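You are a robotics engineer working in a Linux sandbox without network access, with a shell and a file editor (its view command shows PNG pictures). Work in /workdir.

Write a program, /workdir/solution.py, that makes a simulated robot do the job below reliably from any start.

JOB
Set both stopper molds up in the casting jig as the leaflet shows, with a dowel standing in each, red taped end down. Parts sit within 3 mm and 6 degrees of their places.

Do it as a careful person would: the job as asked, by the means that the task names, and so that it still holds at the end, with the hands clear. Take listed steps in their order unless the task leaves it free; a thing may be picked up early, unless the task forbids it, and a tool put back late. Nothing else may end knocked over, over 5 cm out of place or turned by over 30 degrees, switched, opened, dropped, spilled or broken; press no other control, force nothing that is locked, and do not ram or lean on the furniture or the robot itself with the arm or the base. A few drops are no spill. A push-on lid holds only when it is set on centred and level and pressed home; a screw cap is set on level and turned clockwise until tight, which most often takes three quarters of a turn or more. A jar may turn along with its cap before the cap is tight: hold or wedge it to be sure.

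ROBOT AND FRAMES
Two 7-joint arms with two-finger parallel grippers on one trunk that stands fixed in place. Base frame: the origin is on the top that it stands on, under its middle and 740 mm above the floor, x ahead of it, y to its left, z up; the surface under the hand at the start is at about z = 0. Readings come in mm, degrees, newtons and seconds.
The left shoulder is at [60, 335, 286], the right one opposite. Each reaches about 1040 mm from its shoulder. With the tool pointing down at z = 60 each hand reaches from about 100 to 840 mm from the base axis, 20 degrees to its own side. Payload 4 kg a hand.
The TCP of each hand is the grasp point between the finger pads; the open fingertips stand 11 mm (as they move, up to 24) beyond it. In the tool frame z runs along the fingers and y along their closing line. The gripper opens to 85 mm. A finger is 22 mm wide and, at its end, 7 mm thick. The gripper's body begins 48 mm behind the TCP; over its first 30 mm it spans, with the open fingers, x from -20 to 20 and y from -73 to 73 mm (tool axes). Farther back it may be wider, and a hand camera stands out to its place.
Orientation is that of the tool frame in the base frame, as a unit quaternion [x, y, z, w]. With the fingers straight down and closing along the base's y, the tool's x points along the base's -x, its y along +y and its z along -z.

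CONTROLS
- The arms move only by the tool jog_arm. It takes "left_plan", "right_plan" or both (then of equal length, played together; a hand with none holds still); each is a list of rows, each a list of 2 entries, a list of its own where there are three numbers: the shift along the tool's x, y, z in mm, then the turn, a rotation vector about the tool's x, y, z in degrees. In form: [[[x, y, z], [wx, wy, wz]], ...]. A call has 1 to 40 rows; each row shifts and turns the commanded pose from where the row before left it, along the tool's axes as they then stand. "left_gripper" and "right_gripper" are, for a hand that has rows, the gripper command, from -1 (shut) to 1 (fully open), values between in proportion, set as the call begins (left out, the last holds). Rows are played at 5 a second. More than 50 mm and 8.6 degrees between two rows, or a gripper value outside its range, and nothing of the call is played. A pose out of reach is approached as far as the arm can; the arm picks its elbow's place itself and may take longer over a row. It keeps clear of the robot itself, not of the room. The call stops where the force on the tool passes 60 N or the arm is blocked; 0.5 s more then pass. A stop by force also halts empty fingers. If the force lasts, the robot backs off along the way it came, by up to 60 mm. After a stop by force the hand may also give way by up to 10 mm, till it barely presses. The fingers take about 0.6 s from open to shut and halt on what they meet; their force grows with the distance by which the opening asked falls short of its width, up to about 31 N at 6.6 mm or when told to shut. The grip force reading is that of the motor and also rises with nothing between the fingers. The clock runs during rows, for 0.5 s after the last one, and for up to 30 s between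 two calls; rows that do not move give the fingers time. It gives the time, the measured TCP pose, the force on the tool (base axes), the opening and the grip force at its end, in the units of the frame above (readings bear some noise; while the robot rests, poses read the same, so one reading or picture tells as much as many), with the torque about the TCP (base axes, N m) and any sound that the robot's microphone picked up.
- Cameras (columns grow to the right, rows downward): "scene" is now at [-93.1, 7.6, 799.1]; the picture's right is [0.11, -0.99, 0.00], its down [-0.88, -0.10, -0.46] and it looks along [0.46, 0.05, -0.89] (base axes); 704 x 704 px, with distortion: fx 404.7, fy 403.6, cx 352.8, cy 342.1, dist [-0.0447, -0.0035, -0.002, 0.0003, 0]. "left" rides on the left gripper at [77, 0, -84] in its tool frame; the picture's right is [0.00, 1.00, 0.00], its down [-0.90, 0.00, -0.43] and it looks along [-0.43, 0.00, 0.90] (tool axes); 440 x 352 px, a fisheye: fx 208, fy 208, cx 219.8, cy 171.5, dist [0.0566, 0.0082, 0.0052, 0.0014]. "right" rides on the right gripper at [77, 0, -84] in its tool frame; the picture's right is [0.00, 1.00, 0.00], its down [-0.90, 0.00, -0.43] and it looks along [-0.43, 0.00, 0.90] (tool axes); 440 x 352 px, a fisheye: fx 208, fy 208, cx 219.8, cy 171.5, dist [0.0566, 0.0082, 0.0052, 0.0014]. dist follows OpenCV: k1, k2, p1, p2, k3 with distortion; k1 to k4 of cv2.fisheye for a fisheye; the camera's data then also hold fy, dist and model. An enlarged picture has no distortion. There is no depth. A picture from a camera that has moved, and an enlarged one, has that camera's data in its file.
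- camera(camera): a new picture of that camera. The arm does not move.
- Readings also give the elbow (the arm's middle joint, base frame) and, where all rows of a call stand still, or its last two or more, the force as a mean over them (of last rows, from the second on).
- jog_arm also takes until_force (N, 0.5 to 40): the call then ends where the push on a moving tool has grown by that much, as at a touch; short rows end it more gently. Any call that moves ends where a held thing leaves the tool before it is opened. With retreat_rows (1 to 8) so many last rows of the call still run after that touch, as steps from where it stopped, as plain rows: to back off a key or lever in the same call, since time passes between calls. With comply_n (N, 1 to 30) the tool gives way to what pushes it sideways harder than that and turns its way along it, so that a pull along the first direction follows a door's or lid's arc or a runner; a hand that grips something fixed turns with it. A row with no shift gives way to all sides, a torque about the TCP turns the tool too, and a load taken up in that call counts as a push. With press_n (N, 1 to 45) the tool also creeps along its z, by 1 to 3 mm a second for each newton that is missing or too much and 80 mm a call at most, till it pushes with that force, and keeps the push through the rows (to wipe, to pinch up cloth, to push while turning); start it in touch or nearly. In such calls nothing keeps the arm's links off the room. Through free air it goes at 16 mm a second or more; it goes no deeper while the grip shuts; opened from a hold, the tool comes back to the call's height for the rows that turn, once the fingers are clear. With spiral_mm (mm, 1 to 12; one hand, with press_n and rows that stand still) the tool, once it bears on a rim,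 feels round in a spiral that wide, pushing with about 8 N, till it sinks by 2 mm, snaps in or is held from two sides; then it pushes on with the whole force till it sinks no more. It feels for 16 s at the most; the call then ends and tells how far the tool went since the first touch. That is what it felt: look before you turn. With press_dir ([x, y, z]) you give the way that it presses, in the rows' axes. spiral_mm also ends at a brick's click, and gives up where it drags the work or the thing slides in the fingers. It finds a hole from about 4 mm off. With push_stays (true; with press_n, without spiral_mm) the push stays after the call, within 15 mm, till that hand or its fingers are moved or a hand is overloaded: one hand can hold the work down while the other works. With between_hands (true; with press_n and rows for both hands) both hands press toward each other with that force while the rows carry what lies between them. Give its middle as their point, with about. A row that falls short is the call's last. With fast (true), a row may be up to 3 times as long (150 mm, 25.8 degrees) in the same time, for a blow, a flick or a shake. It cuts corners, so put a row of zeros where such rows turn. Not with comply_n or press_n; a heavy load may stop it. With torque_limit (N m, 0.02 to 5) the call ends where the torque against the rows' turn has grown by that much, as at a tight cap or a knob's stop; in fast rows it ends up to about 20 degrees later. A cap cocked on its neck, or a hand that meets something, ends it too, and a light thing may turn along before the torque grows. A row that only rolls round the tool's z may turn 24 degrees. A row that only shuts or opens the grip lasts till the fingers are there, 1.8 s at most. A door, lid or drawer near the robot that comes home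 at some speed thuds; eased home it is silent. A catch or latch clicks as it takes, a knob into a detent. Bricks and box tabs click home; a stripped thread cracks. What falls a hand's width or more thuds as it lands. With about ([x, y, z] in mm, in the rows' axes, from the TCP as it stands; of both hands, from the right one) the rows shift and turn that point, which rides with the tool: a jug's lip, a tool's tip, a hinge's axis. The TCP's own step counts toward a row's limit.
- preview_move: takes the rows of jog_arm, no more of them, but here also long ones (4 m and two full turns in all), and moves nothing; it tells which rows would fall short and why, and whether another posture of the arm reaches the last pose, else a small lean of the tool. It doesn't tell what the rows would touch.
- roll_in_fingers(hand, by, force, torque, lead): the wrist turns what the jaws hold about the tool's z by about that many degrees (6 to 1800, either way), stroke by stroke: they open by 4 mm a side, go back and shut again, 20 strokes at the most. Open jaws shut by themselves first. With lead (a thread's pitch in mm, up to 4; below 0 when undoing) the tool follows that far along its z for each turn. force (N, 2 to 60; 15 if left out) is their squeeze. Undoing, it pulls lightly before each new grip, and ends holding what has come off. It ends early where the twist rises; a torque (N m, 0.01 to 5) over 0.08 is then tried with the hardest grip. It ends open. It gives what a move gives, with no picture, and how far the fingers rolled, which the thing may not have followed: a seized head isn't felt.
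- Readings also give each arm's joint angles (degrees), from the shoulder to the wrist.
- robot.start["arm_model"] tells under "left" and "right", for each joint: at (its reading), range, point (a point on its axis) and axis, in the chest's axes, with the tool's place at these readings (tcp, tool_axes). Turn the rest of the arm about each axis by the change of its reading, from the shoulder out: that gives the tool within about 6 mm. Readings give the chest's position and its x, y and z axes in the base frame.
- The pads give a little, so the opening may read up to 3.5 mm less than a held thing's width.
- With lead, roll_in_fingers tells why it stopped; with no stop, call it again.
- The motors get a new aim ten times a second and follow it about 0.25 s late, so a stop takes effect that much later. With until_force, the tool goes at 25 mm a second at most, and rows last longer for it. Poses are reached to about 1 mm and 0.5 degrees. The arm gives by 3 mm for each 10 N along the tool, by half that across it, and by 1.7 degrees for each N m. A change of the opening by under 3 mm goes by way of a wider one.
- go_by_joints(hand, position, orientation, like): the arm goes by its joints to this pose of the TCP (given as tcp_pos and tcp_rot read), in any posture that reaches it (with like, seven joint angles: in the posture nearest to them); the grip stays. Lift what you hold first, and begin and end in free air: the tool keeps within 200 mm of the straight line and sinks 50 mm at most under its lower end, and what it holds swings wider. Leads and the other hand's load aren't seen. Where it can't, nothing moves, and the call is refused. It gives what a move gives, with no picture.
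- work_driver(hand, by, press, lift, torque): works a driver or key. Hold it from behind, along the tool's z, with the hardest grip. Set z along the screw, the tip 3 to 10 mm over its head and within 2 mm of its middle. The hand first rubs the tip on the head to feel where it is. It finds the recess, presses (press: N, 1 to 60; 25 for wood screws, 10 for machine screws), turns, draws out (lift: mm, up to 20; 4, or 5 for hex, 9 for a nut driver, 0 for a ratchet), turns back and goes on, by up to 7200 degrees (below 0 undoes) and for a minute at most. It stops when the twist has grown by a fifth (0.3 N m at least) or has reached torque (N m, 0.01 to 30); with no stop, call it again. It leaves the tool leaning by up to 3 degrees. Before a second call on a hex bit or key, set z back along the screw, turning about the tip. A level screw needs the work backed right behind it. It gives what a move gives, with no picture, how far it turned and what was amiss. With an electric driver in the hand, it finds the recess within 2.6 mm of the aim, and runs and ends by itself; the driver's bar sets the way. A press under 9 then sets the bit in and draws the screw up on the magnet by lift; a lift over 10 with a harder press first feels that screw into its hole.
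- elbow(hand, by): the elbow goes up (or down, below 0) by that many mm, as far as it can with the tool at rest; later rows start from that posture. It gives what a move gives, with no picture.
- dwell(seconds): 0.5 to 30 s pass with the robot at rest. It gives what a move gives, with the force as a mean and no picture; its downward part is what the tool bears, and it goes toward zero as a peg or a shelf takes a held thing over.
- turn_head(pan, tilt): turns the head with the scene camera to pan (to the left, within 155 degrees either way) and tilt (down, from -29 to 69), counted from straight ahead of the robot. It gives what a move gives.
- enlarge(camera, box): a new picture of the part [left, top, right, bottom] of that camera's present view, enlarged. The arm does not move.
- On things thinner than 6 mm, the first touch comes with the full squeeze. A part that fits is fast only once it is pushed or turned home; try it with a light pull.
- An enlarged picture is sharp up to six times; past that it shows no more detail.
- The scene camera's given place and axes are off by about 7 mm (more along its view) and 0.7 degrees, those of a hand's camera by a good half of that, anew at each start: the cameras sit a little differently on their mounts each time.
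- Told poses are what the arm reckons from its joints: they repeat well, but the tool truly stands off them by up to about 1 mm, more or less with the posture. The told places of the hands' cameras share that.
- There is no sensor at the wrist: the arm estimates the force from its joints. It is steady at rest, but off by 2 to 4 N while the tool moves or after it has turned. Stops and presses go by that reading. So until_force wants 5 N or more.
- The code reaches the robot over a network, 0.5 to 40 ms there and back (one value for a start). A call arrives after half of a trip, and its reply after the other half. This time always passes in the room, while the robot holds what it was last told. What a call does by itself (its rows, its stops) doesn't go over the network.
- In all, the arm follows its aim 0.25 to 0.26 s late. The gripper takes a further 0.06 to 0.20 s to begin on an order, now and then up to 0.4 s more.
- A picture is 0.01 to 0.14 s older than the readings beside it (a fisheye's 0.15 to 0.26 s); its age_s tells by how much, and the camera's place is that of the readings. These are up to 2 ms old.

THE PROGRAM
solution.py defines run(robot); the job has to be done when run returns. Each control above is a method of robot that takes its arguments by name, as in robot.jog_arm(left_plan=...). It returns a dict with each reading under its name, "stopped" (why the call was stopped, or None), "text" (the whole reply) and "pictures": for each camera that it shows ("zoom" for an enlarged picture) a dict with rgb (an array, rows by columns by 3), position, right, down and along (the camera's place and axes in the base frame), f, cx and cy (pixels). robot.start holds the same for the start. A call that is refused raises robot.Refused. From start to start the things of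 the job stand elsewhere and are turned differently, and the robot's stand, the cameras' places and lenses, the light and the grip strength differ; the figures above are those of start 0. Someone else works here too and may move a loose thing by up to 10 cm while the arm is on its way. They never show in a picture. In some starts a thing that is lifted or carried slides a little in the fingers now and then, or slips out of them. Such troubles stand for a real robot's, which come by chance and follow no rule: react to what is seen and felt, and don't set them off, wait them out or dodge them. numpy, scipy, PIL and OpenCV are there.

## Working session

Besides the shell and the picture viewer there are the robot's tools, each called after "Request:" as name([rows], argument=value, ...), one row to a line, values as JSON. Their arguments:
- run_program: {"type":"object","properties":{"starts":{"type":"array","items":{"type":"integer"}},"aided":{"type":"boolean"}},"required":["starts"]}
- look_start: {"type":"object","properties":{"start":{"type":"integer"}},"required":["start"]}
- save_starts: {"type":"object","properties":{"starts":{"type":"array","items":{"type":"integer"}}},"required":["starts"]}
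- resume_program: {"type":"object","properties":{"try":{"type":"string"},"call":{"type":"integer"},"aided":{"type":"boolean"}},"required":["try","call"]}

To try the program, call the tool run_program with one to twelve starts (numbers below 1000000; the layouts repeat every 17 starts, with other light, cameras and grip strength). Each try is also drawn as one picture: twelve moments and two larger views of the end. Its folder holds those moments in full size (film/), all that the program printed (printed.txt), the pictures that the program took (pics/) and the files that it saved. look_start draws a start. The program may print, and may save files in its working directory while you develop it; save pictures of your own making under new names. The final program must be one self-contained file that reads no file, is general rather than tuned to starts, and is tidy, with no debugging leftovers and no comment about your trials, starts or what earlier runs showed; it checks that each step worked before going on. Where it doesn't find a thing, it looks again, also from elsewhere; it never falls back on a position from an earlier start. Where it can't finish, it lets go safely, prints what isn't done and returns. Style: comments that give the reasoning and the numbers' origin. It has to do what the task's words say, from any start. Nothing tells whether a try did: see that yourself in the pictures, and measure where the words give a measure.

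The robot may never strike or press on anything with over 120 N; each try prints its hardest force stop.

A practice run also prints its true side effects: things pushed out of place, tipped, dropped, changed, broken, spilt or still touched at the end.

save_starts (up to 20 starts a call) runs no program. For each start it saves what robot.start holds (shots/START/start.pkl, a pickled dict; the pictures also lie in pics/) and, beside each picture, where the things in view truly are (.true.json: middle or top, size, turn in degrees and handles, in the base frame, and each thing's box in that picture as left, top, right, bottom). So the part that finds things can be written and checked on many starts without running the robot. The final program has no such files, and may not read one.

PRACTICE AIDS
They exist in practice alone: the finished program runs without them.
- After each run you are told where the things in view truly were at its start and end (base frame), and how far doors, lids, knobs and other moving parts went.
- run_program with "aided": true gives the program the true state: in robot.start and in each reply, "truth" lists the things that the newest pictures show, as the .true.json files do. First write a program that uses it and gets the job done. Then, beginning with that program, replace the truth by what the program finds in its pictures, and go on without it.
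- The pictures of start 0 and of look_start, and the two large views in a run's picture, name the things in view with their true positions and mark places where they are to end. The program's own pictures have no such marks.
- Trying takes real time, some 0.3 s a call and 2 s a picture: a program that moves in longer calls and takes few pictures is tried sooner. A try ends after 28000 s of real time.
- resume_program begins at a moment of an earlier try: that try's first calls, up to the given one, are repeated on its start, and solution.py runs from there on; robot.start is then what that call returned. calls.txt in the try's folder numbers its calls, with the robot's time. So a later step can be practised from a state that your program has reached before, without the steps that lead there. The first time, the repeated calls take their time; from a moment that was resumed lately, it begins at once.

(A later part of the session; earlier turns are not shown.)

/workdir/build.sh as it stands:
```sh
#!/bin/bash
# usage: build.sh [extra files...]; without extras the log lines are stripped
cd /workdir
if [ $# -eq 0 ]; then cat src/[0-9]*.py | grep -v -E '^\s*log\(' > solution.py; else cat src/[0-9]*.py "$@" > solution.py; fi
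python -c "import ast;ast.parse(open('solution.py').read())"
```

```bash
cd /workdir; for s in 1 10 7 14; do echo "== $s: $(grep 'find_fixtures.*leaflet 3' runs/035_start$s/log.txt | grep -o '<leaflet' | wc -l) $(grep STAGED runs/035_start$s/log.txt | grep -o -E "<(bridge bar|collar)[^>]*>" | tr '\n' ' ')"; grep -E "choose.*(bar|collar)" runs/035_start$s/log.txt | cut -c1-180; done; (timeout 500 python exp/t_mc.py upright 30 w > /tmp/m1 & timeout 500 python exp/t_mc.py half 30 w > /tmp/m2; wait); grep -v "^  " /tmp/m1 /tmp/m2 | cut -c1-200
```

```text
== 1: 4 <bridge bar [297.9 409.6 9.51] yaw 176.8 up [0 -0 1]> <collar [430.5 312.6 9.37] yaw 137.5 up [-0 -0 1]> 
442s #284 choose -> Plan(left <collar [430.5 312.6 9.37] yaw 137.5 up [-0 -0 1]> tcp [430.5 312.6 22.4] lean 0/0 cam -42/90 w 54 gc 0.0 open 74 cost 1.0) (0.1)
587s #386 choose -> Plan(left <bridge bar [297.9 409.6 9.51] yaw 176.8 up [0 -0 1]> tcp [297.9 409.6 25.6] lean 0/0 cam -3/90 w 32 gc 0.0 open 52 cost 1.1) (0.1)
== 10: 4 <bridge bar [191.9 -160.1 10.28] yaw 134.9 up [0 0.01 1]> 
686s #415 choose -> Plan(left <collar [449.4 300.5 9.63] yaw 45.2 up [0 -0 1]> tcp [449.4 300.5 22.7] lean 0/0 cam -135/90 w 54 gc 0.0 open 74 cost 1.5) (0.1)
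864s #516 choose -> Plan(left <bridge bar [191.9 -160.1 10.28] yaw 134.9 up [0 0.01 1]> tcp [192.0 -160.0 26.4] lean 1/0 cam -45/90 w 32 gc 0.0 open 52 cost 0.9) (0.1)
== 7: 4 <bridge bar [188.7 313.3 9.69] yaw 46.3 up [-0 0 1]> <collar [508.7 331.8 9.44] yaw 135.2 up [-0 -0 1]> 
487s #294 choose -> Plan(left <collar [508.7 331.8 9.44] yaw 135.2 up [-0 -0 1]> tcp [508.7 331.8 22.5] lean 0/0 cam -45/90 w 54 gc 0.0 open 74 cost 1.6) (0.1)
639s #397 choose -> Plan(left <bridge bar [188.7 313.3 9.69] yaw 46.3 up [-0 0 1]> tcp [193.2 318.1 29.1] lean 30/30 cam 46/90 w 32 gc 1.7 open 52 cost 9.8) (0.2)
== 14: 4 <bridge bar [369.5 380.1 9.11] yaw -169.1 up [0 0 1]> <collar [220.8 393.7 19.75] yaw -129.0 up [0 -0.4 -0.92]> 
538s #307 choose -> Plan(left <collar [220.8 393.7 19.75] yaw -129.0 up [0 -0.4 -0.92]> tcp [233.5 423.2 40.0] lean 28/15 cam -135/90 w 54 gc 5.0 open 74 cost 10.4) (0.1)
685s #403 choose -> Plan(left <bridge bar [369.5 380.1 9.11] yaw -169.1 up [0 0 1]> tcp [369.6 380.1 25.2] lean 0/0 cam 11/90 w 32 gc 0.0 open 52 cost 0.3) (0.1)
/tmp/m1:7 5 left upright <upright [634.5 -283.5 62.0] yaw 90.1 up [0 0 -1]> ['NO'] room 1 jig [235.0 80.0 12] 4s
/tmp/m1:18 8 left upright <upright [44.6 -186.1 62.0] yaw 178.8 up [0 0 -1]> ['NO'] room 25 jig [285.0 -20.0 12] 5s
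/tmp/m1:21 2 right upright <upright [117.0 -306.4 62.0] yaw -70.1 up [0 0 -1]> ['NO'] room 0 jig [335.0 -20.0 12] 9s
/tmp/m1:25 6 right upright <upright [734.7 -224.6 14.95] yaw 90.0 up [-1 0 0]> ['NO'] room 0 jig [335.0 -20.0 12] 4s
/tmp/m1:26 5 left upright <upright [248.2 -315.2 62.0] yaw -141.7 up [0 0 -1]> ['NO'] room 25 jig [235.0 80.0 12] 8s
/tmp/m1:{'ok': 12, 'drag set ok': 3, 'set ok': 5, 'drag ok': 3, 'set set ok': 1, 'NO': 5, 'set set set ok': 1}
/tmp/m2:19 15 left front mold half <mold half [-12.84 57.8 23.0] yaw -165.4 up [0 0 -1]> ['NO'] room 1 jig [335.0 -120.0 12] 6s
/tmp/m2:{'set set ok': 7, 'drag set set ok': 6, 'drag set ok': 5, 'set ok': 2, 'set set set ok': 3, 'ok': 4, 'NO': 1, 'drag ok': 1, 'drag set set set ok': 1}
```

```bash
cd /workdir && ./build.sh && wc -l solution.py && awk 'length>120' solution.py | head; grep -n "log(" solution.py | head; grep -n "_tb\|open(\|pickle\|truth" solution.py | head; python -c "import solution"; sed -n 1,120p solution.py
```

```text
2483 solution.py
471:        tone = cv2.GaussianBlur(120 * np.log(self.rgb / 40 + 1), (0, 0), 1.5)
668:        best = np.argmax(0.25 * np.log(total + no_edge).sum(1) - 0.5 * ((u + x / spread) ** 2).sum(1))
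"""Sets two stopper molds up in the casting jig.

The leaflet's order is: both rear mold halves, both front halves, the collar, both uprights, the
bridge bar, and both dowels with their taped ends down.

The parts have about a millimetre of play, and the cameras' told places are off by several.  So
the cameras are first calibrated on the jig, and things are measured by fitting their known edges
to enlarged pictures.  For each step one hand then

  - looks at the part on its way in, takes it, and checks the width between its fingers,
  - measures the part against the jig just above its place, since it may have slid in the fingers,
  - lowers it by touch, lets go only once it is at full depth, and looks whether it sits right.

A part that was moved or has fallen is looked for with the head, then with the hands from several
sides; where it lies awkwardly it is set down anew, or drawn into the open, first.  In the end the
arms go aside and the head checks on all parts.

The file goes from the general to the particular: geometry, shapes, pictures, the robot, what is
known of the table, plans, looking, and last the job itself with run().
"""
import collections
import contextlib
import functools
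import itertools
from dataclasses import dataclass

import cv2
import numpy as np
from numpy.linalg import norm
from scipy import ndimage
from scipy.optimize import least_squares
from scipy.spatial import ConvexHull, cKDTree
from scipy.spatial.transform import Rotation


# ---------------------------------------------------------------------------
# Geometry.  Poses are 4x4 matrices; lengths are in mm and angles in degrees.
# ---------------------------------------------------------------------------

def pose(position=(0, 0, 0), rotation=np.eye(3)):
    T = np.eye(4)
    T[:3, :3], T[:3, 3] = rotation, position
    return T


def shift(x=0.0, y=0.0, z=0.0):
    return pose((x, y, z))


def turn(x=0.0, y=0.0, z=0.0):
    """The turn given by a rotation vector."""
    return pose(rotation=cv2.Rodrigues(np.radians([x, y, z]))[0])


def nudge(v):
    """The pose made of the shift v[:3] and the turn v[3:]."""
    return shift(*v[:3]) @ turn(*v[3:6])


def inverse(T):
    return pose(-T[:3, :3].T @ T[:3, 3], T[:3, :3].T)


def carry(T, points):
    """Points given in the frame T, in the frame in which T is given."""
    return np.asarray(points, float) @ T[:3, :3].T + T[:3, 3]


def rotvec(T):
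    return Rotation.from_matrix(T[:3, :3]).as_rotvec(degrees=True)


def moved(T, v):
    """T shifted by v[:3] and turned by v[3:] about its own origin, both in the outer axes."""
    return pose(T[:3, 3] + v[:3], turn(*v[3:6])[:3, :3] @ T[:3, :3])


def difference(A, B):
    """The v for which moved(B, v) is A."""
    return np.r_[A[:3, 3] - B[:3, 3], rotvec(A @ inverse(B))]


def apart(A, B):
    """Distance and angle between two poses."""
    v = difference(A, B)
    return norm(v[:3]), norm(v[3:])


def between(poses, mm=25.0, degrees=8.0):
    """The poses after the first, with so many between them that no step is larger than that."""
    found = []
    for begin, goal in zip(poses, poses[1:]):
        way = difference(goal, begin)
        count = int(max(norm(way[:3]) / mm, norm(way[3:]) / degrees)) + 1
        found += [moved(begin, way * k / count) for k in range(1, count + 1)]
    return found


def unit(v):
    return v / np.maximum(norm(v, axis=-1, keepdims=True), 1e-9)


def heading(v):
    """The vector's direction as seen from above."""
    return np.degrees(np.arctan2(v[1], v[0]))


def wrap(angle):
    return (angle + 180) % 360 - 180


def corners(xs, ys, zs):
    """All points that can be made of these coordinates: the corners of a box, or a grid."""
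    return np.array(list(itertools.product(xs, ys, zs)), float)


class Solid:
    """A convex body, given by its corner points."""

    def __init__(self, points):
```

Request:
run_program(starts=[102,103,104,105,106,107])

```text
start 102: the program ran to its end; ended at 743 s after 477 calls; force stops 0; side effects: none; picture: runs/036_start102/film.png
truly, at the start (base frame, mm): mold half middle [184.0, 180.0, 23.0], turned -45.0 degrees; mold half middle [455.0, 284.0, 23.0], turned -117.0 degrees; mold half middle [449.0, 10.0, 23.0], turned -157.0 degrees; mold half middle [239.0, 415.0, 23.0], turned -42.0 degrees; mold collar middle [381.0, 279.0, 10.0], turned 92.0 degrees; upright middle [302.0, -271.0, 62.0], turned 99.0 degrees; taped dowel middle [350.0, -235.0, 89.0], turned -90.0 degrees; upright middle [460.0, -89.0, 62.0], turned 3.0 degrees; taped dowel middle [350.0, -315.0, 89.0], turned -90.0 degrees; bridge bar middle [156.0, -32.0, 10.0], turned 57.0 degrees; brass post middle [392.0, -440.0, 93.0], turned -90.0 degrees; leaflet middle [604.0, -20.0, 133.0], turned -90.0 degrees; long stem middle [392.0, -480.0, 55.0], turned -90.0 degrees; short stem middle [348.0, -460.0, 35.0], turned -90.0 degrees; long stem middle [392.0, -520.0, 55.0], turned -90.0 degrees; brass post middle [392.0, -560.0, 93.0], turned -90.0 degrees
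truly, at the end (base frame, mm): mold half middle [324.0, -68.0, 33.0], turned -90.0 degrees; mold half middle [346.0, -68.0, 33.0], turned 90.0 degrees; mold half middle [324.0, 28.0, 33.0], turned -90.0 degrees; mold half middle [346.0, 28.0, 33.0], turned 90.0 degrees; mold collar middle [335.0, -20.0, 34.0], turned -90.0 degrees; upright middle [335.0, -138.0, 72.0], turned -90.0 degrees; taped dowel middle [335.0, 28.0, 107.0], turned -90.0 degrees; upright middle [335.0, 99.0, 72.0], turned -90.0 degrees; taped dowel middle [334.0, -68.0, 107.0], turned -90.0 degrees; bridge bar middle [335.0, -20.0, 120.0], turned 90.0 degrees; raindrop middle [243.0, -674.0, 18.0], turned -90.0 degrees; walnut base middle [335.0, -760.0, 13.0], turned -90.0 degrees; raindrop middle [243.0, -618.0, 18.0], turned -90.0 degrees; red scrap tray middle [330.0, 730.0, 13.0], turned -90.0 degrees; brass post middle [392.0, -560.0, 93.0], turned -90.0 degrees; raindrop middle [243.0, -562.0, 18.0], turned -90.0 degrees
right rear mold half: the part has slid so that the fingers would be in the way
bridge bar: the part is not where the hand expected it
All ten parts are seen at their places.

start 103: the program ran to its end; ended at 597 s after 403 calls; force stops 0; side effects: none; picture: runs/036_start103/film.png
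truly, at the start (base frame, mm): mold half middle [98.0, 52.0, 23.0], turned -43.0 degrees; mold half middle [379.0, 146.0, 23.0], turned 118.0 degrees; mold half middle [270.0, 172.0, 23.0], turned 162.0 degrees; mold half middle [432.0, -63.0, 23.0], turned 59.0 degrees; mold collar middle [443.0, 236.0, 10.0], turned 1.0 degrees; upright middle [118.0, -79.0, 62.0], turned -22.0 degrees; taped dowel middle [300.0, -235.0, 89.0], turned -90.0 degrees; upright middle [382.0, -136.0, 62.0], turned 148.0 degrees; taped dowel middle [300.0, -315.0, 89.0], turned -90.0 degrees; bridge bar middle [171.0, 21.0, 10.0], turned -92.0 degrees; brass post middle [342.0, -440.0, 93.0], turned -90.0 degrees; leaflet middle [567.0, -64.0, 133.0], turned -90.0 degrees; long stem middle [342.0, -480.0, 55.0], turned -90.0 degrees; short stem middle [298.0, -460.0, 35.0], turned -90.0 degrees; long stem middle [342.0, -520.0, 55.0], turned -90.0 degrees; brass post middle [342.0, -560.0, 93.0], turned -90.0 degrees
truly, at the end (base frame, mm): mold half middle [296.0, 28.0, 33.0], turned 90.0 degrees; mold half middle [296.0, -68.0, 33.0], turned 90.0 degrees; mold half middle [274.0, 28.0, 33.0], turned -90.0 degrees; mold half middle [274.0, -68.0, 33.0], turned -90.0 degrees; mold collar middle [285.0, -20.0, 34.0], turned -90.0 degrees; upright middle [285.0, 98.0, 72.0], turned 90.0 degrees; taped dowel middle [285.0, 29.0, 107.0], turned -90.0 degrees; upright middle [285.0, -138.0, 72.0], turned -90.0 degrees; taped dowel middle [284.0, -67.0, 107.0], turned -90.0 degrees; bridge bar middle [285.0, -19.0, 120.0], turned 90.0 degrees; raindrop middle [193.0, -674.0, 18.0], turned -90.0 degrees; walnut base middle [285.0, -760.0, 13.0], turned -90.0 degrees; red scrap tray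 middle [280.0, 730.0, 13.0], turned -90.0 degrees; raindrop middle [193.0, -618.0, 18.0], turned -90.0 degrees; brass post middle [342.0, -560.0, 93.0], turned -90.0 degrees; amber pane middle [420.0, 745.0, 52.0], turned -90.0 degrees
All ten parts are seen at their places.

start 104: the program ran to its end; ended at 577 s after 414 calls; force stops 0; side effects: none; picture: runs/036_start104/film.png
truly, at the start (base frame, mm): mold half middle [135.0, 218.0, 23.0], turned -26.0 degrees; mold half middle [149.0, -26.0, 23.0], turned -81.0 degrees; mold half middle [453.0, 255.0, 23.0], turned 113.0 degrees; mold half middle [282.0, 401.0, 23.0], turned 56.0 degrees; mold collar middle [349.0, 241.0, 10.0], turned 105.0 degrees; upright middle [466.0, -62.0, 62.0], turned 141.0 degrees; taped dowel middle [350.0, -235.0, 89.0], turned -90.0 degrees; upright middle [209.0, -373.0, 62.0], turned -18.0 degrees; taped dowel middle [350.0, -315.0, 89.0], turned -90.0 degrees; bridge bar middle [240.0, -25.0, 10.0], turned -85.0 degrees; leaflet middle [608.0, -53.0, 133.0], turned -89.0 degrees; brass post middle [392.0, -440.0, 93.0], turned -90.0 degrees; long stem middle [392.0, -480.0, 55.0], turned -90.0 degrees; short stem middle [348.0, -460.0, 35.0], turned -90.0 degrees
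truly, at the end (base frame, mm): mold half middle [346.0, 28.0, 33.0], turned 90.0 degrees; mold half middle [324.0, -68.0, 33.0], turned -90.0 degrees; mold half middle [324.0, 28.0, 33.0], turned -90.0 degrees; mold half middle [346.0, -68.0, 33.0], turned 90.0 degrees; mold collar middle [335.0, -20.0, 34.0], turned -90.0 degrees; upright middle [335.0, 98.0, 72.0], turned -90.0 degrees; taped dowel middle [335.0, 28.0, 107.0], turned -90.0 degrees; upright middle [335.0, -138.0, 72.0], turned 90.0 degrees; taped dowel middle [335.0, -68.0, 107.0], turned -90.0 degrees; bridge bar middle [335.0, -19.0, 120.0], turned 90.0 degrees; raindrop middle [243.0, -674.0, 18.0], turned -90.0 degrees; walnut base middle [335.0, -760.0, 13.0], turned -90.0 degrees; raindrop middle [243.0, -618.0, 18.0], turned -90.0 degrees; red scrap tray middle [330.0, 730.0, 13.0], turned -90.0 degrees; lantern frame middle [415.0, 980.0, 107.0], turned -90.0 degrees; brass post middle [392.0, -560.0, 93.0], turned -90.0 degrees
All ten parts are seen at their places.

start 105: the program ran to its end; ended at 626 s after 400 calls; force stops 0; side effects: none; picture: runs/036_start105/film.png
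truly, at the start (base frame, mm): mold half middle [242.0, 258.0, 23.0], turned 17.0 degrees; mold half middle [489.0, 331.0, 23.0], turned 32.0 degrees; mold half middle [257.0, 125.0, 23.0], turned -70.0 degrees; mold half middle [208.0, 405.0, 23.0], turned -31.0 degrees; mold collar middle [366.0, 270.0, 10.0], turned -113.0 degrees; upright middle [427.0, -16.0, 62.0], turned 91.0 degrees; taped dowel middle [350.0, -235.0, 89.0], turned -90.0 degrees; upright middle [480.0, -294.0, 62.0], turned -140.0 degrees; taped dowel middle [350.0, -315.0, 89.0], turned -90.0 degrees; bridge bar middle [165.0, -49.0, 10.0], turned 83.0 degrees; leaflet middle [581.0, 24.0, 133.0], turned -92.0 degrees; brass post middle [392.0, -440.0, 93.0], turned -90.0 degrees; long stem middle [392.0, -480.0, 55.0], turned -90.0 degrees; short stem middle [348.0, -460.0, 35.0], turned -90.0 degrees; long stem middle [392.0, -520.0, 55.0], turned -90.0 degrees; short stem middle [348.0, -500.0, 35.0], turned -90.0 degrees
truly, at the end (base frame, mm): mold half middle [324.0, -68.0, 33.0], turned -89.0 degrees; mold half middle [324.0, 28.0, 33.0], turned -90.0 degrees; mold half middle [346.0, -68.0, 33.0], turned 91.0 degrees; mold half middle [346.0, 28.0, 33.0], turned 91.0 degrees; mold collar middle [335.0, -20.0, 34.0], turned 91.0 degrees; upright middle [335.0, 98.0, 72.0], turned -90.0 degrees; taped dowel middle [336.0, 27.0, 107.0], turned -91.0 degrees; upright middle [335.0, -138.0, 72.0], turned 90.0 degrees; taped dowel middle [336.0, -69.0, 107.0], turned -90.0 degrees; bridge bar middle [335.0, -21.0, 120.0], turned -90.0 degrees; raindrop middle [243.0, -674.0, 18.0], turned -90.0 degrees; lantern roof middle [415.0, 980.0, 138.0], turned -90.0 degrees; walnut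 base middle [335.0, -760.0, 13.0], turned -90.0 degrees; red scrap tray middle [330.0, 730.0, 13.0], turned -90.0 degrees; raindrop middle [243.0, -618.0, 18.0], turned -90.0 degrees; lantern frame middle [415.0, 980.0, 107.0], turned -90.0 degrees
All ten parts are seen at their places.

start 106: the program ran to its end; ended at 902 s after 540 calls; force stops 0; side effects: none; picture: runs/036_start106/film.png
truly, at the start (base frame, mm): mold half middle [255.0, 271.0, 23.0], turned -119.0 degrees; mold half middle [185.0, 97.0, 23.0], turned -12.0 degrees; mold half middle [412.0, 30.0, 23.0], turned -155.0 degrees; mold half middle [399.0, 382.0, 23.0], turned 168.0 degrees; mold collar middle [400.0, 268.0, 10.0], turned -137.0 degrees; upright middle [267.0, -322.0, 62.0], turned -63.0 degrees; taped dowel middle [350.0, -235.0, 89.0], turned -90.0 degrees; upright middle [445.0, -105.0, 62.0], turned 99.0 degrees; taped dowel middle [350.0, -315.0, 89.0], turned -90.0 degrees; bridge bar middle [151.0, -152.0, 10.0], turned 53.0 degrees; leaflet middle [616.0, -1.0, 133.0], turned -92.0 degrees; brass post middle [392.0, -440.0, 93.0], turned -90.0 degrees; long stem middle [392.0, -480.0, 55.0], turned -90.0 degrees; short stem middle [348.0, -460.0, 35.0], turned -90.0 degrees; long stem middle [392.0, -520.0, 55.0], turned -90.0 degrees; short stem middle [348.0, -500.0, 35.0], turned -90.0 degrees
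truly, at the end (base frame, mm): mold half middle [345.0, -68.0, 33.0], turned 90.0 degrees; mold half middle [323.0, 28.0, 33.0], turned -90.0 degrees; mold half middle [345.0, 28.0, 33.0], turned 90.0 degrees; mold half middle [323.0, -68.0, 33.0], turned -90.0 degrees; mold collar middle [334.0, -19.0, 34.0], turned 90.0 degrees; upright middle [335.0, -138.0, 72.0], turned 90.0 degrees; taped dowel middle [334.0, -67.0, 107.0], turned -169.0 degrees; upright middle [335.0, 98.0, 72.0], turned -90.0 degrees; taped dowel middle [334.0, 28.0, 107.0], turned -90.0 degrees; bridge bar middle [334.0, -20.0, 120.0], turned -90.0 degrees; raindrop middle [243.0, -674.0, 18.0], turned -90.0 degrees; walnut base middle [335.0, -760.0, 13.0], turned -90.0 degrees; raindrop middle [243.0, -618.0, 18.0], turned -90.0 degrees; lantern roof middle [415.0, 980.0, 138.0], turned -90.0 degrees; red scrap tray middle [330.0, 730.0, 13.0], turned -90.0 degrees; thumb nut middle [467.0, 928.0, 131.0], turned -90.0 degrees
left dowel: the part left the fingers
right dowel: the part is not where the hand expected it
All ten parts are seen at their places.

start 107: the program ran to its end; ended at 674 s after 425 calls; force stops 0; side effects: none; picture: runs/036_start107/film.png
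truly, at the start (base frame, mm): mold half middle [69.0, 185.0, 23.0], turned -75.0 degrees; mold half middle [100.0, 64.0, 23.0], turned 40.0 degrees; mold half middle [315.0, 205.0, 23.0], turned -95.0 degrees; mold half middle [167.0, 314.0, 23.0], turned 127.0 degrees; mold collar middle [442.0, 409.0, 10.0], turned 142.0 degrees; upright middle [410.0, -296.0, 62.0], turned -96.0 degrees; taped dowel middle [250.0, -135.0, 89.0], turned -90.0 degrees; upright middle [448.0, -217.0, 62.0], turned 112.0 degrees; taped dowel middle [250.0, -215.0, 89.0], turned -90.0 degrees; bridge bar middle [370.0, 61.0, 10.0], turned -89.0 degrees; leaflet middle [516.0, 57.0, 133.0], turned -91.0 degrees; brass post middle [292.0, -340.0, 93.0], turned -90.0 degrees; long stem middle [292.0, -380.0, 55.0], turned -90.0 degrees; short stem middle [248.0, -360.0, 35.0], turned -90.0 degrees
truly, at the end (base frame, mm): mold half middle [224.0, 32.0, 33.0], turned -90.0 degrees; mold half middle [246.0, 32.0, 33.0], turned 90.0 degrees; mold half middle [224.0, 128.0, 33.0], turned -90.0 degrees; mold half middle [246.0, 128.0, 33.0], turned 90.0 degrees; mold collar middle [235.0, 80.0, 34.0], turned -90.0 degrees; upright middle [235.0, -38.0, 72.0], turned 90.0 degrees; taped dowel middle [235.0, 129.0, 107.0], turned -90.0 degrees; upright middle [235.0, 198.0, 72.0], turned -90.0 degrees; taped dowel middle [235.0, 32.0, 107.0], turned -90.0 degrees; bridge bar middle [235.0, 81.0, 120.0], turned 90.0 degrees; red scrap tray middle [230.0, 830.0, 13.0], turned -90.0 degrees; walnut base middle [235.0, -660.0, 13.0], turned -90.0 degrees; amber pane middle [370.0, 845.0, 52.0], turned -90.0 degrees; raindrop middle [143.0, -574.0, 18.0], turned -90.0 degrees; lantern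 frame middle [315.0, 1080.0, 107.0], turned -90.0 degrees; amber pane middle [315.0, 1028.0, 56.0], turned 0.0 degrees
All ten parts are seen at their places.
```

View /workdir/runs/036_start106/film.png

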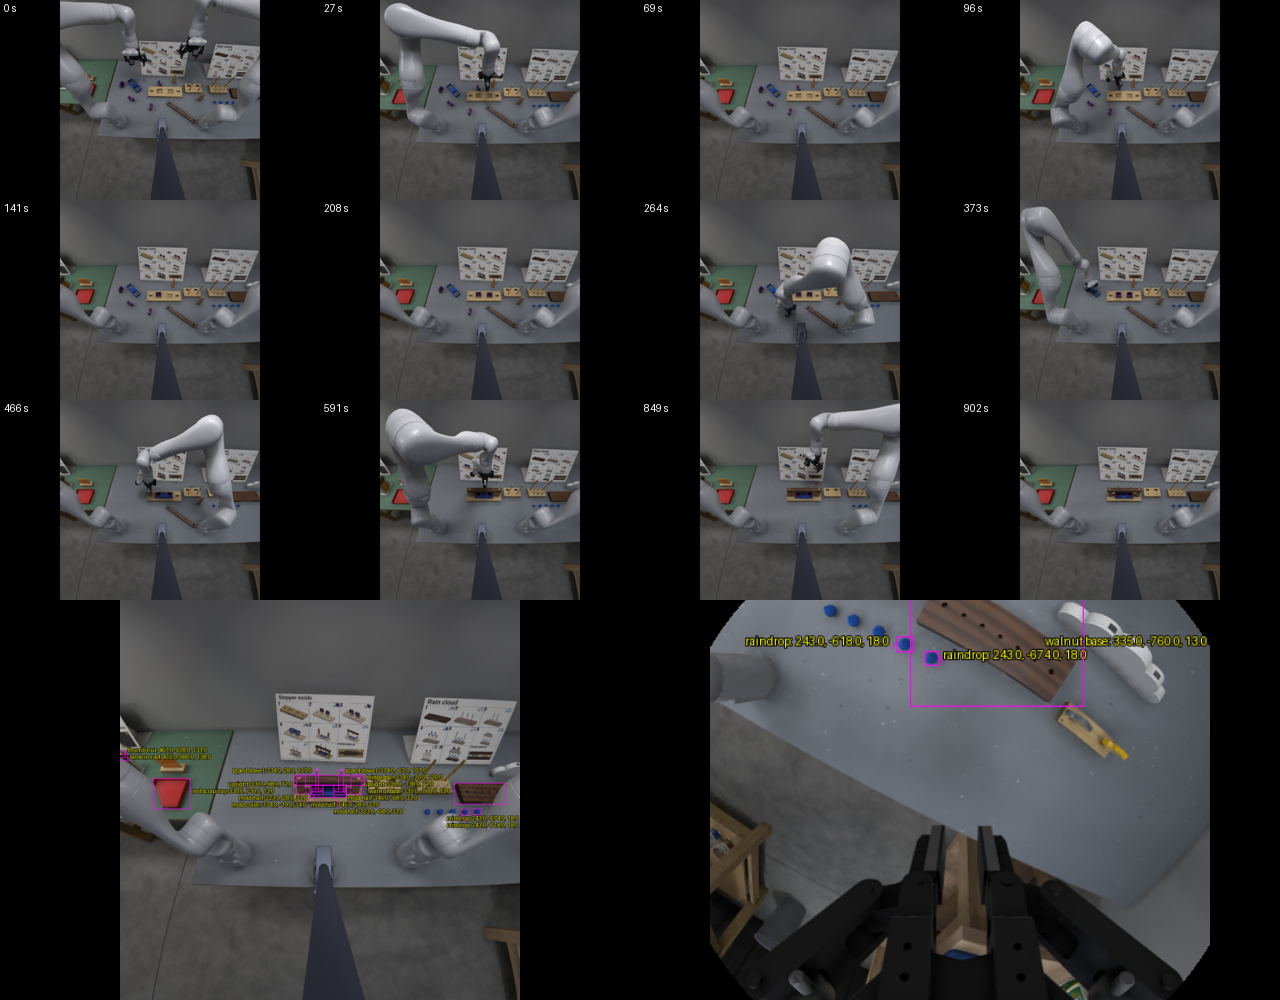

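```bash
cd /workdir && cp solution.py /workdir/final_candidate_036.py && ls runs/036_start106 runs/036_start106/film && ls runs/036_start106/pics | tail -20
```

```text
runs/036_start106:
calls.txt
film
film.png
pics
printed.txt
solution.py

runs/036_start106/film:
00_0s.png
01_27s.png
02_69s.png
03_96s.png
04_141s.png
05_208s.png
06_264s.png
07_373s.png
08_466s.png
09_591s.png
10_849s.png
11_902s.png
580_zoom.json
580_zoom.png
581_zoom.json
581_zoom.png
582_zoom.json
582_zoom.png
583_zoom.json
583_zoom.png
584_zoom.json
584_zoom.png
585_zoom.json
585_zoom.png
586_zoom.json
586_zoom.png
587_zoom.json
587_zoom.png
588_zoom.json
588_zoom.png
589_zoom.json
589_zoom.png
```

```bash
cd /workdir && cat > exp/ends.py <<'E'
import sys, glob, cv2, numpy as np
tiles=[]
for d in sys.argv[1:]:
    p=sorted(glob.glob(d+'/pics/*_zoom.png'), key=lambda s:int(s.split('/')[-1].split('_')[0]))
    for f in p[-1:]:
        im=cv2.imread(f); s=420/max(im.shape[:2]); im=cv2.resize(im,None,fx=s,fy=s,interpolation=cv2.INTER_AREA)
        t=np.zeros((420,420,3),np.uint8); t[:im.shape[0],:im.shape[1]]=im
        cv2.putText(t,d.split('/')[-1],(4,16),0,0.55,(0,255,255),2); tiles.append(t)
while len(tiles)%3: tiles.append(np.zeros_like(tiles[0]))
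cv2.imwrite('/tmp/a.png',np.vstack([np.hstack(tiles[i:i+3]) for i in range(0,len(tiles),3)]))
E
python exp/ends.py runs/036_start10*
```

```text
(no output)
```

View /tmp/a.png

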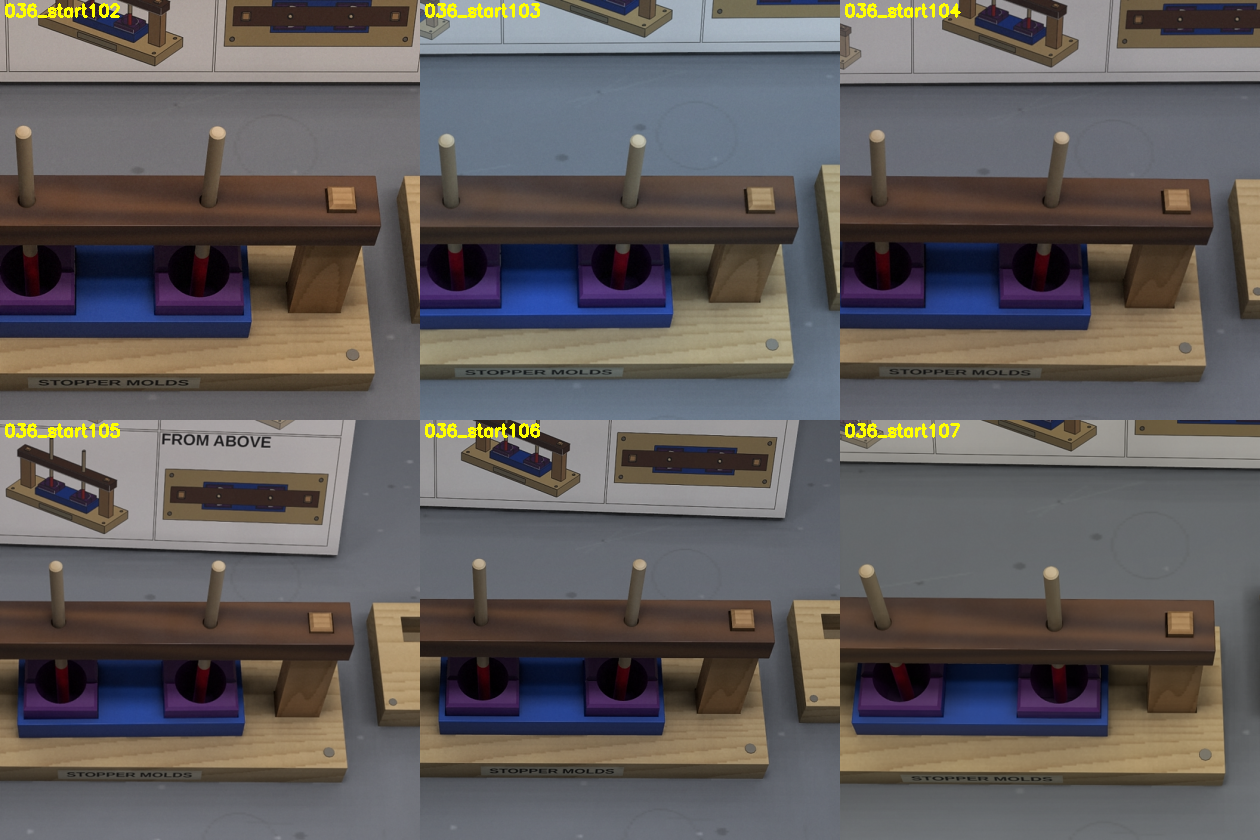

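Request:
run_program(starts=[108,109,110,111,112,113])

```text
start 108: the program ran to its end; ended at 852 s after 563 calls; force stops 0; side effects: none; picture: runs/037_start108/film.png
truly, at the start (base frame, mm): mold half middle [211.0, 139.0, 23.0], turned -6.0 degrees; mold half middle [93.0, 208.0, 23.0], turned 26.0 degrees; mold half middle [444.0, 68.0, 23.0], turned -74.0 degrees; mold half middle [302.0, 184.0, 23.0], turned -118.0 degrees; mold collar middle [424.0, 264.0, 10.0], turned -64.0 degrees; upright middle [240.0, -297.0, 62.0], turned 99.0 degrees; taped dowel middle [350.0, -235.0, 89.0], turned -90.0 degrees; upright middle [530.0, -275.0, 62.0], turned -41.0 degrees; taped dowel middle [350.0, -315.0, 89.0], turned -90.0 degrees; bridge bar middle [168.0, -45.0, 10.0], turned -124.0 degrees; brass post middle [392.0, -440.0, 93.0], turned -90.0 degrees; leaflet middle [603.0, 51.0, 133.0], turned -92.0 degrees; long stem middle [392.0, -480.0, 55.0], turned -90.0 degrees; short stem middle [348.0, -460.0, 35.0], turned -90.0 degrees; long stem middle [392.0, -520.0, 55.0], turned -90.0 degrees; short stem middle [348.0, -500.0, 35.0], turned -90.0 degrees
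truly, at the end (base frame, mm): mold half middle [324.0, 28.0, 33.0], turned -90.0 degrees; mold half middle [346.0, 28.0, 33.0], turned 90.0 degrees; mold half middle [324.0, -68.0, 33.0], turned -90.0 degrees; mold half middle [347.0, -68.0, 33.0], turned 90.0 degrees; mold collar middle [335.0, -20.0, 34.0], turned 90.0 degrees; upright middle [335.0, -138.0, 72.0], turned -90.0 degrees; taped dowel middle [334.0, 27.0, 107.0], turned -90.0 degrees; upright middle [335.0, 98.0, 72.0], turned 90.0 degrees; taped dowel middle [335.0, -68.0, 107.0], turned -90.0 degrees; bridge bar middle [334.0, -20.0, 120.0], turned 90.0 degrees; raindrop middle [243.0, -674.0, 18.0], turned -90.0 degrees; walnut base middle [335.0, -760.0, 13.0], turned -90.0 degrees; raindrop middle [243.0, -618.0, 18.0], turned -90.0 degrees; lantern roof middle [415.0, 980.0, 138.0], turned -90.0 degrees; red scrap tray middle [330.0, 730.0, 13.0], turned -90.0 degrees; thumb nut middle [467.0, 928.0, 131.0], turned -90.0 degrees
right front mold half: the part left the fingers
bridge bar: the part left the fingers
All ten parts are seen at their places.

start 109: the program ran to its end; ended at 650 s after 418 calls; force stops 0; side effects: none; picture: runs/037_start109/film.png
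truly, at the start (base frame, mm): mold half middle [212.0, 200.0, 23.0], turned 21.0 degrees; mold half middle [174.0, 111.0, 23.0], turned -85.0 degrees; mold half middle [454.0, 160.0, 23.0], turned 83.0 degrees; mold half middle [398.0, 111.0, 23.0], turned 94.0 degrees; mold collar middle [424.0, 334.0, 10.0], turned -110.0 degrees; upright middle [229.0, -181.0, 62.0], turned 23.0 degrees; taped dowel middle [350.0, -235.0, 89.0], turned -90.0 degrees; upright middle [478.0, -302.0, 62.0], turned 32.0 degrees; taped dowel middle [350.0, -315.0, 89.0], turned -90.0 degrees; bridge bar middle [151.0, -138.0, 10.0], turned 102.0 degrees; leaflet middle [620.0, 4.0, 133.0], turned -89.0 degrees; brass post middle [392.0, -440.0, 93.0], turned -90.0 degrees; long stem middle [392.0, -480.0, 55.0], turned -90.0 degrees; short stem middle [348.0, -460.0, 35.0], turned -90.0 degrees; long stem middle [392.0, -520.0, 55.0], turned -90.0 degrees; short stem middle [348.0, -500.0, 35.0], turned -90.0 degrees
truly, at the end (base frame, mm): mold half middle [323.0, -67.0, 33.0], turned -90.0 degrees; mold half middle [345.0, -67.0, 33.0], turned 90.0 degrees; mold half middle [323.0, 29.0, 33.0], turned -90.0 degrees; mold half middle [345.0, 29.0, 33.0], turned 90.0 degrees; mold collar middle [334.0, -19.0, 34.0], turned 90.0 degrees; upright middle [335.0, 98.0, 72.0], turned 90.0 degrees; taped dowel middle [335.0, 28.0, 107.0], turned -90.0 degrees; upright middle [335.0, -138.0, 72.0], turned -90.0 degrees; taped dowel middle [335.0, -68.0, 107.0], turned -91.0 degrees; bridge bar middle [335.0, -19.0, 120.0], turned -90.0 degrees; raindrop middle [243.0, -674.0, 18.0], turned -90.0 degrees; walnut base middle [335.0, -760.0, 13.0], turned -90.0 degrees; lantern roof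 middle [415.0, 980.0, 138.0], turned -90.0 degrees; raindrop middle [243.0, -618.0, 18.0], turned -90.0 degrees; red scrap tray middle [330.0, 730.0, 13.0], turned -90.0 degrees; thumb nut middle [467.0, 928.0, 131.0], turned -90.0 degrees
All ten parts are seen at their places.

start 110: the program ran to its end; ended at 573 s after 399 calls; force stops 0; side effects: none; picture: runs/037_start110/film.png
truly, at the start (base frame, mm): mold half middle [412.0, 158.0, 23.0], turned 104.0 degrees; mold half middle [269.0, 174.0, 23.0], turned -37.0 degrees; mold half middle [116.0, 32.0, 23.0], turned 59.0 degrees; mold half middle [160.0, 280.0, 23.0], turned 178.0 degrees; mold collar middle [289.0, 352.0, 10.0], turned -11.0 degrees; upright middle [151.0, -153.0, 62.0], turned -61.0 degrees; taped dowel middle [300.0, -235.0, 89.0], turned -90.0 degrees; upright middle [129.0, -265.0, 62.0], turned 6.0 degrees; taped dowel middle [300.0, -315.0, 89.0], turned -90.0 degrees; bridge bar middle [178.0, 30.0, 10.0], turned 88.0 degrees; leaflet middle [519.0, -130.0, 133.0], turned -91.0 degrees; brass post middle [342.0, -440.0, 93.0], turned -90.0 degrees; long stem middle [342.0, -480.0, 55.0], turned -90.0 degrees; short stem middle [298.0, -460.0, 35.0], turned -90.0 degrees; long stem middle [342.0, -520.0, 55.0], turned -90.0 degrees; brass post middle [342.0, -560.0, 93.0], turned -90.0 degrees
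truly, at the end (base frame, mm): mold half middle [274.0, 28.0, 33.0], turned -90.0 degrees; mold half middle [274.0, -68.0, 33.0], turned -90.0 degrees; mold half middle [296.0, -68.0, 33.0], turned 90.0 degrees; mold half middle [296.0, 28.0, 33.0], turned 90.0 degrees; mold collar middle [285.0, -19.0, 34.0], turned 90.0 degrees; upright middle [285.0, 98.0, 72.0], turned 90.0 degrees; taped dowel middle [285.0, 28.0, 107.0], turned -90.0 degrees; upright middle [285.0, -138.0, 72.0], turned 90.0 degrees; taped dowel middle [285.0, -68.0, 107.0], turned -90.0 degrees; bridge bar middle [285.0, -20.0, 120.0], turned -90.0 degrees; raindrop middle [193.0, -674.0, 18.0], turned -90.0 degrees; walnut base middle [285.0, -760.0, 13.0], turned -90.0 degrees; red scrap tray middle [280.0, 730.0, 13.0], turned -90.0 degrees; raindrop middle [193.0, -618.0, 18.0], turned -90.0 degrees; brass post middle [342.0, -560.0, 93.0], turned -90.0 degrees; amber pane middle [420.0, 745.0, 52.0], turned -90.0 degrees
All ten parts are seen at their places.

start 111: the program ran to its end; ended at 625 s after 420 calls; force stops 0; side effects: none; picture: runs/037_start111/film.png
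truly, at the start (base frame, mm): mold half middle [168.0, 152.0, 23.0], turned 147.0 degrees; mold half middle [353.0, 415.0, 23.0], turned -103.0 degrees; mold half middle [89.0, 198.0, 23.0], turned 169.0 degrees; mold half middle [427.0, 108.0, 23.0], turned -49.0 degrees; mold collar middle [246.0, 307.0, 10.0], turned -9.0 degrees; upright middle [423.0, 14.0, 62.0], turned -106.0 degrees; taped dowel middle [300.0, -185.0, 89.0], turned -90.0 degrees; upright middle [400.0, -77.0, 62.0], turned 56.0 degrees; taped dowel middle [300.0, -265.0, 89.0], turned -90.0 degrees; bridge bar middle [121.0, -97.0, 10.0], turned -86.0 degrees; leaflet middle [569.0, -1.0, 133.0], turned -89.0 degrees; brass post middle [342.0, -390.0, 93.0], turned -90.0 degrees; long stem middle [342.0, -430.0, 55.0], turned -90.0 degrees; short stem middle [298.0, -410.0, 35.0], turned -90.0 degrees; long stem middle [342.0, -470.0, 55.0], turned -90.0 degrees; short stem middle [298.0, -450.0, 35.0], turned -90.0 degrees
truly, at the end (base frame, mm): mold half middle [274.0, -18.0, 33.0], turned -91.0 degrees; mold half middle [296.0, -18.0, 33.0], turned 89.0 degrees; mold half middle [296.0, 78.0, 33.0], turned 90.0 degrees; mold half middle [274.0, 78.0, 33.0], turned -90.0 degrees; mold collar middle [285.0, 30.0, 34.0], turned 89.0 degrees; upright middle [285.0, 148.0, 72.0], turned 90.0 degrees; taped dowel middle [285.0, 78.0, 107.0], turned -91.0 degrees; upright middle [285.0, -88.0, 72.0], turned -90.0 degrees; taped dowel middle [285.0, -18.0, 107.0], turned -100.0 degrees; bridge bar middle [284.0, 30.0, 120.0], turned 90.0 degrees; red scrap tray middle [280.0, 780.0, 13.0], turned -90.0 degrees; walnut base middle [285.0, -710.0, 13.0], turned -90.0 degrees; raindrop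 middle [193.0, -624.0, 18.0], turned -90.0 degrees; amber pane middle [420.0, 795.0, 52.0], turned -90.0 degrees; raindrop middle [193.0, -568.0, 18.0], turned -90.0 degrees; amber pane middle [365.0, 978.0, 56.0], turned 0.0 degrees
left upright: the part left the fingers
All ten parts are seen at their places.

start 112: the program ran to its end; ended at 980 s after 601 calls; force stops 0; side effects: none; picture: runs/037_start112/film.png
truly, at the start (base frame, mm): mold half middle [212.0, 358.0, 23.0], turned 47.0 degrees; mold half middle [251.0, 269.0, 23.0], turned -120.0 degrees; mold half middle [399.0, 117.0, 23.0], turned 85.0 degrees; mold half middle [75.0, 82.0, 23.0], turned 3.0 degrees; mold collar middle [391.0, 267.0, 10.0], turned -178.0 degrees; upright middle [440.0, -64.0, 62.0], turned 159.0 degrees; taped dowel middle [350.0, -235.0, 89.0], turned -90.0 degrees; upright middle [147.0, 4.0, 62.0], turned 70.0 degrees; taped dowel middle [350.0, -315.0, 89.0], turned -90.0 degrees; bridge bar middle [238.0, -51.0, 10.0], turned -91.0 degrees; leaflet middle [608.0, 12.0, 133.0], turned -90.0 degrees; brass post middle [392.0, -440.0, 93.0], turned -90.0 degrees; long stem middle [392.0, -480.0, 55.0], turned -90.0 degrees; short stem middle [348.0, -460.0, 35.0], turned -90.0 degrees
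truly, at the end (base frame, mm): mold half middle [324.0, 28.0, 33.0], turned -90.0 degrees; mold half middle [346.0, -68.0, 33.0], turned 90.0 degrees; mold half middle [346.0, 28.0, 33.0], turned 90.0 degrees; mold half middle [324.0, -68.0, 33.0], turned -90.0 degrees; mold collar middle [335.0, -20.0, 34.0], turned 90.0 degrees; upright middle [335.0, 98.0, 72.0], turned -90.0 degrees; taped dowel middle [334.0, 28.0, 107.0], turned -90.0 degrees; upright middle [335.0, -138.0, 72.0], turned 90.0 degrees; taped dowel middle [335.0, -67.0, 107.0], turned -91.0 degrees; bridge bar middle [335.0, -20.0, 120.0], turned 90.0 degrees; raindrop middle [243.0, -674.0, 18.0], turned -90.0 degrees; walnut base middle [335.0, -760.0, 13.0], turned -90.0 degrees; lantern roof middle [415.0, 980.0, 138.0], turned -90.0 degrees; raindrop middle [243.0, -618.0, 18.0], turned -90.0 degrees; red scrap tray middle [330.0, 730.0, 13.0], turned -90.0 degrees; lantern frame middle [415.0, 980.0, 107.0], turned -90.0 degrees
right rear mold half: the part left the fingers
right rear mold half: the part left the fingers
right front mold half: the arm was stopped (stopped in row 37 (right hand): the arm was blocked (upper arm on something outside); the commanded pose is now the measured one)
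All ten parts are seen at their places.

start 113: the program ran to its end; ended at 662 s after 462 calls; force stops 0; side effects: none; picture: runs/037_start113/film.png
truly, at the start (base frame, mm): mold half middle [347.0, 368.0, 23.0], turned -58.0 degrees; mold half middle [459.0, 123.0, 23.0], turned 3.0 degrees; mold half middle [451.0, 449.0, 23.0], turned -88.0 degrees; mold half middle [450.0, 346.0, 23.0], turned -98.0 degrees; mold collar middle [186.0, 338.0, 10.0], turned 96.0 degrees; upright middle [423.0, 32.0, 62.0], turned -36.0 degrees; taped dowel middle [350.0, -135.0, 89.0], turned -90.0 degrees; upright middle [222.0, -135.0, 62.0], turned -6.0 degrees; taped dowel middle [350.0, -215.0, 89.0], turned -90.0 degrees; bridge bar middle [212.0, 34.0, 10.0], turned 85.0 degrees; leaflet middle [607.0, 105.0, 133.0], turned -93.0 degrees; brass post middle [392.0, -340.0, 93.0], turned -90.0 degrees; amber pane middle [470.0, 845.0, 52.0], turned -90.0 degrees; short stem middle [348.0, -360.0, 35.0], turned -90.0 degrees
truly, at the end (base frame, mm): mold half middle [346.0, 32.0, 33.0], turned 89.0 degrees; mold half middle [346.0, 128.0, 33.0], turned 89.0 degrees; mold half middle [324.0, 32.0, 33.0], turned -91.0 degrees; mold half middle [324.0, 128.0, 33.0], turned -91.0 degrees; mold collar middle [335.0, 80.0, 34.0], turned 89.0 degrees; upright middle [335.0, 198.0, 72.0], turned 90.0 degrees; taped dowel middle [334.0, 128.0, 107.0], turned -90.0 degrees; upright middle [335.0, -38.0, 72.0], turned 89.0 degrees; taped dowel middle [334.0, 32.0, 107.0], turned -90.0 degrees; bridge bar middle [334.0, 80.0, 120.0], turned -90.0 degrees; red scrap tray middle [330.0, 830.0, 13.0], turned -90.0 degrees; walnut base middle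 [335.0, -660.0, 13.0], turned -90.0 degrees; raindrop middle [243.0, -574.0, 18.0], turned -90.0 degrees
collar: the part is not where the hand expected it
All ten parts are seen at their places.
```

```bash
cd /workdir
python exp/ends.py runs/037_start1*; head -c 1500 runs/037_start112/calls.txt; echo; grep -n -i "block" runs/037_start112/calls.txt | cut -c1-400; cat runs/037_start112/printed.txt
```

```text
1 1.4 s jog_arm
2 2.1 s jog_arm
3 5.8 s go_by_joints
4 7.2 s jog_arm
5 8.1 s jog_arm
6 12.3 s go_by_joints
7 13.4 s turn_head
8 14.4 s dwell
9 14.5 s enlarge
10 15.0 s enlarge
11 15.4 s preview_move
12 21.5 s jog_arm
13 22.5 s dwell
14 22.5 s enlarge
15 22.9 s preview_move
16 26.0 s jog_arm
17 27.0 s dwell
18 27.1 s enlarge
19 28.8 s elbow
20 29.0 s preview_move
21 32.1 s jog_arm
22 33.1 s dwell
23 33.1 s enlarge
24 34.8 s elbow
25 35.1 s preview_move
26 42.3 s jog_arm
27 42.5 s preview_move
28 48.6 s jog_arm
29 49.6 s dwell
30 49.7 s enlarge
31 50.2 s preview_move
32 53.3 s jog_arm
33 54.3 s dwell
34 54.3 s enlarge
35 56.3 s elbow
36 56.4 s preview_move
37 59.6 s jog_arm
38 60.6 s dwell
39 60.6 s enlarge
40 62.6 s elbow
41 62.7 s preview_move
42 69.6 s jog_arm
43 69.6 s enlarge
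44 70.2 s enlarge
45 70.4 s enlarge
46 70.5 s enlarge
47 70.6 s enlarge
48 70.6 s enlarge
49 70.8 s enlarge
50 71.0 s enlarge
51 71.8 s enlarge
52 72.2 s enlarge
53 72.7 s enlarge
54 73.3 s enlarge
55 74.2 s enlarge
56 74.8 s enlarge
57 75.3 s enlarge
58 76.0 s enlarge
59 76.7 s enlarge
60 77.1 s preview_move
61 84.2 s jog_arm
62 85.2 s dwell
63 85.3 s enlarge
64 85.6 s preview_move
65 89.3 s jog_arm
66 90.3 s dwell
67 90.3 s enlarge
68 103.7 s preview_move
69 111.0 s jog_arm
70 112.9 s preview_move
71 118.7 s jog_arm
72 119.7 s dwell
73 119.7 s enlarge
74 121.3 s jog_arm
75 122.3 s dwell
76 122.3 s enlarge
77 126.3 s jog_arm
78 127.3 s dwell
79 127.3 s enlarge
80 129.5 s jog_arm
81 131.3 s jog_arm
82
right rear mold half: the part left the fingers
right rear mold half: the part left the fingers
right front mold half: the arm was stopped (stopped in row 37 (right hand): the arm was blocked (upper arm on something outside); the commanded pose is now the measured one)
All ten parts are seen at their places.
```

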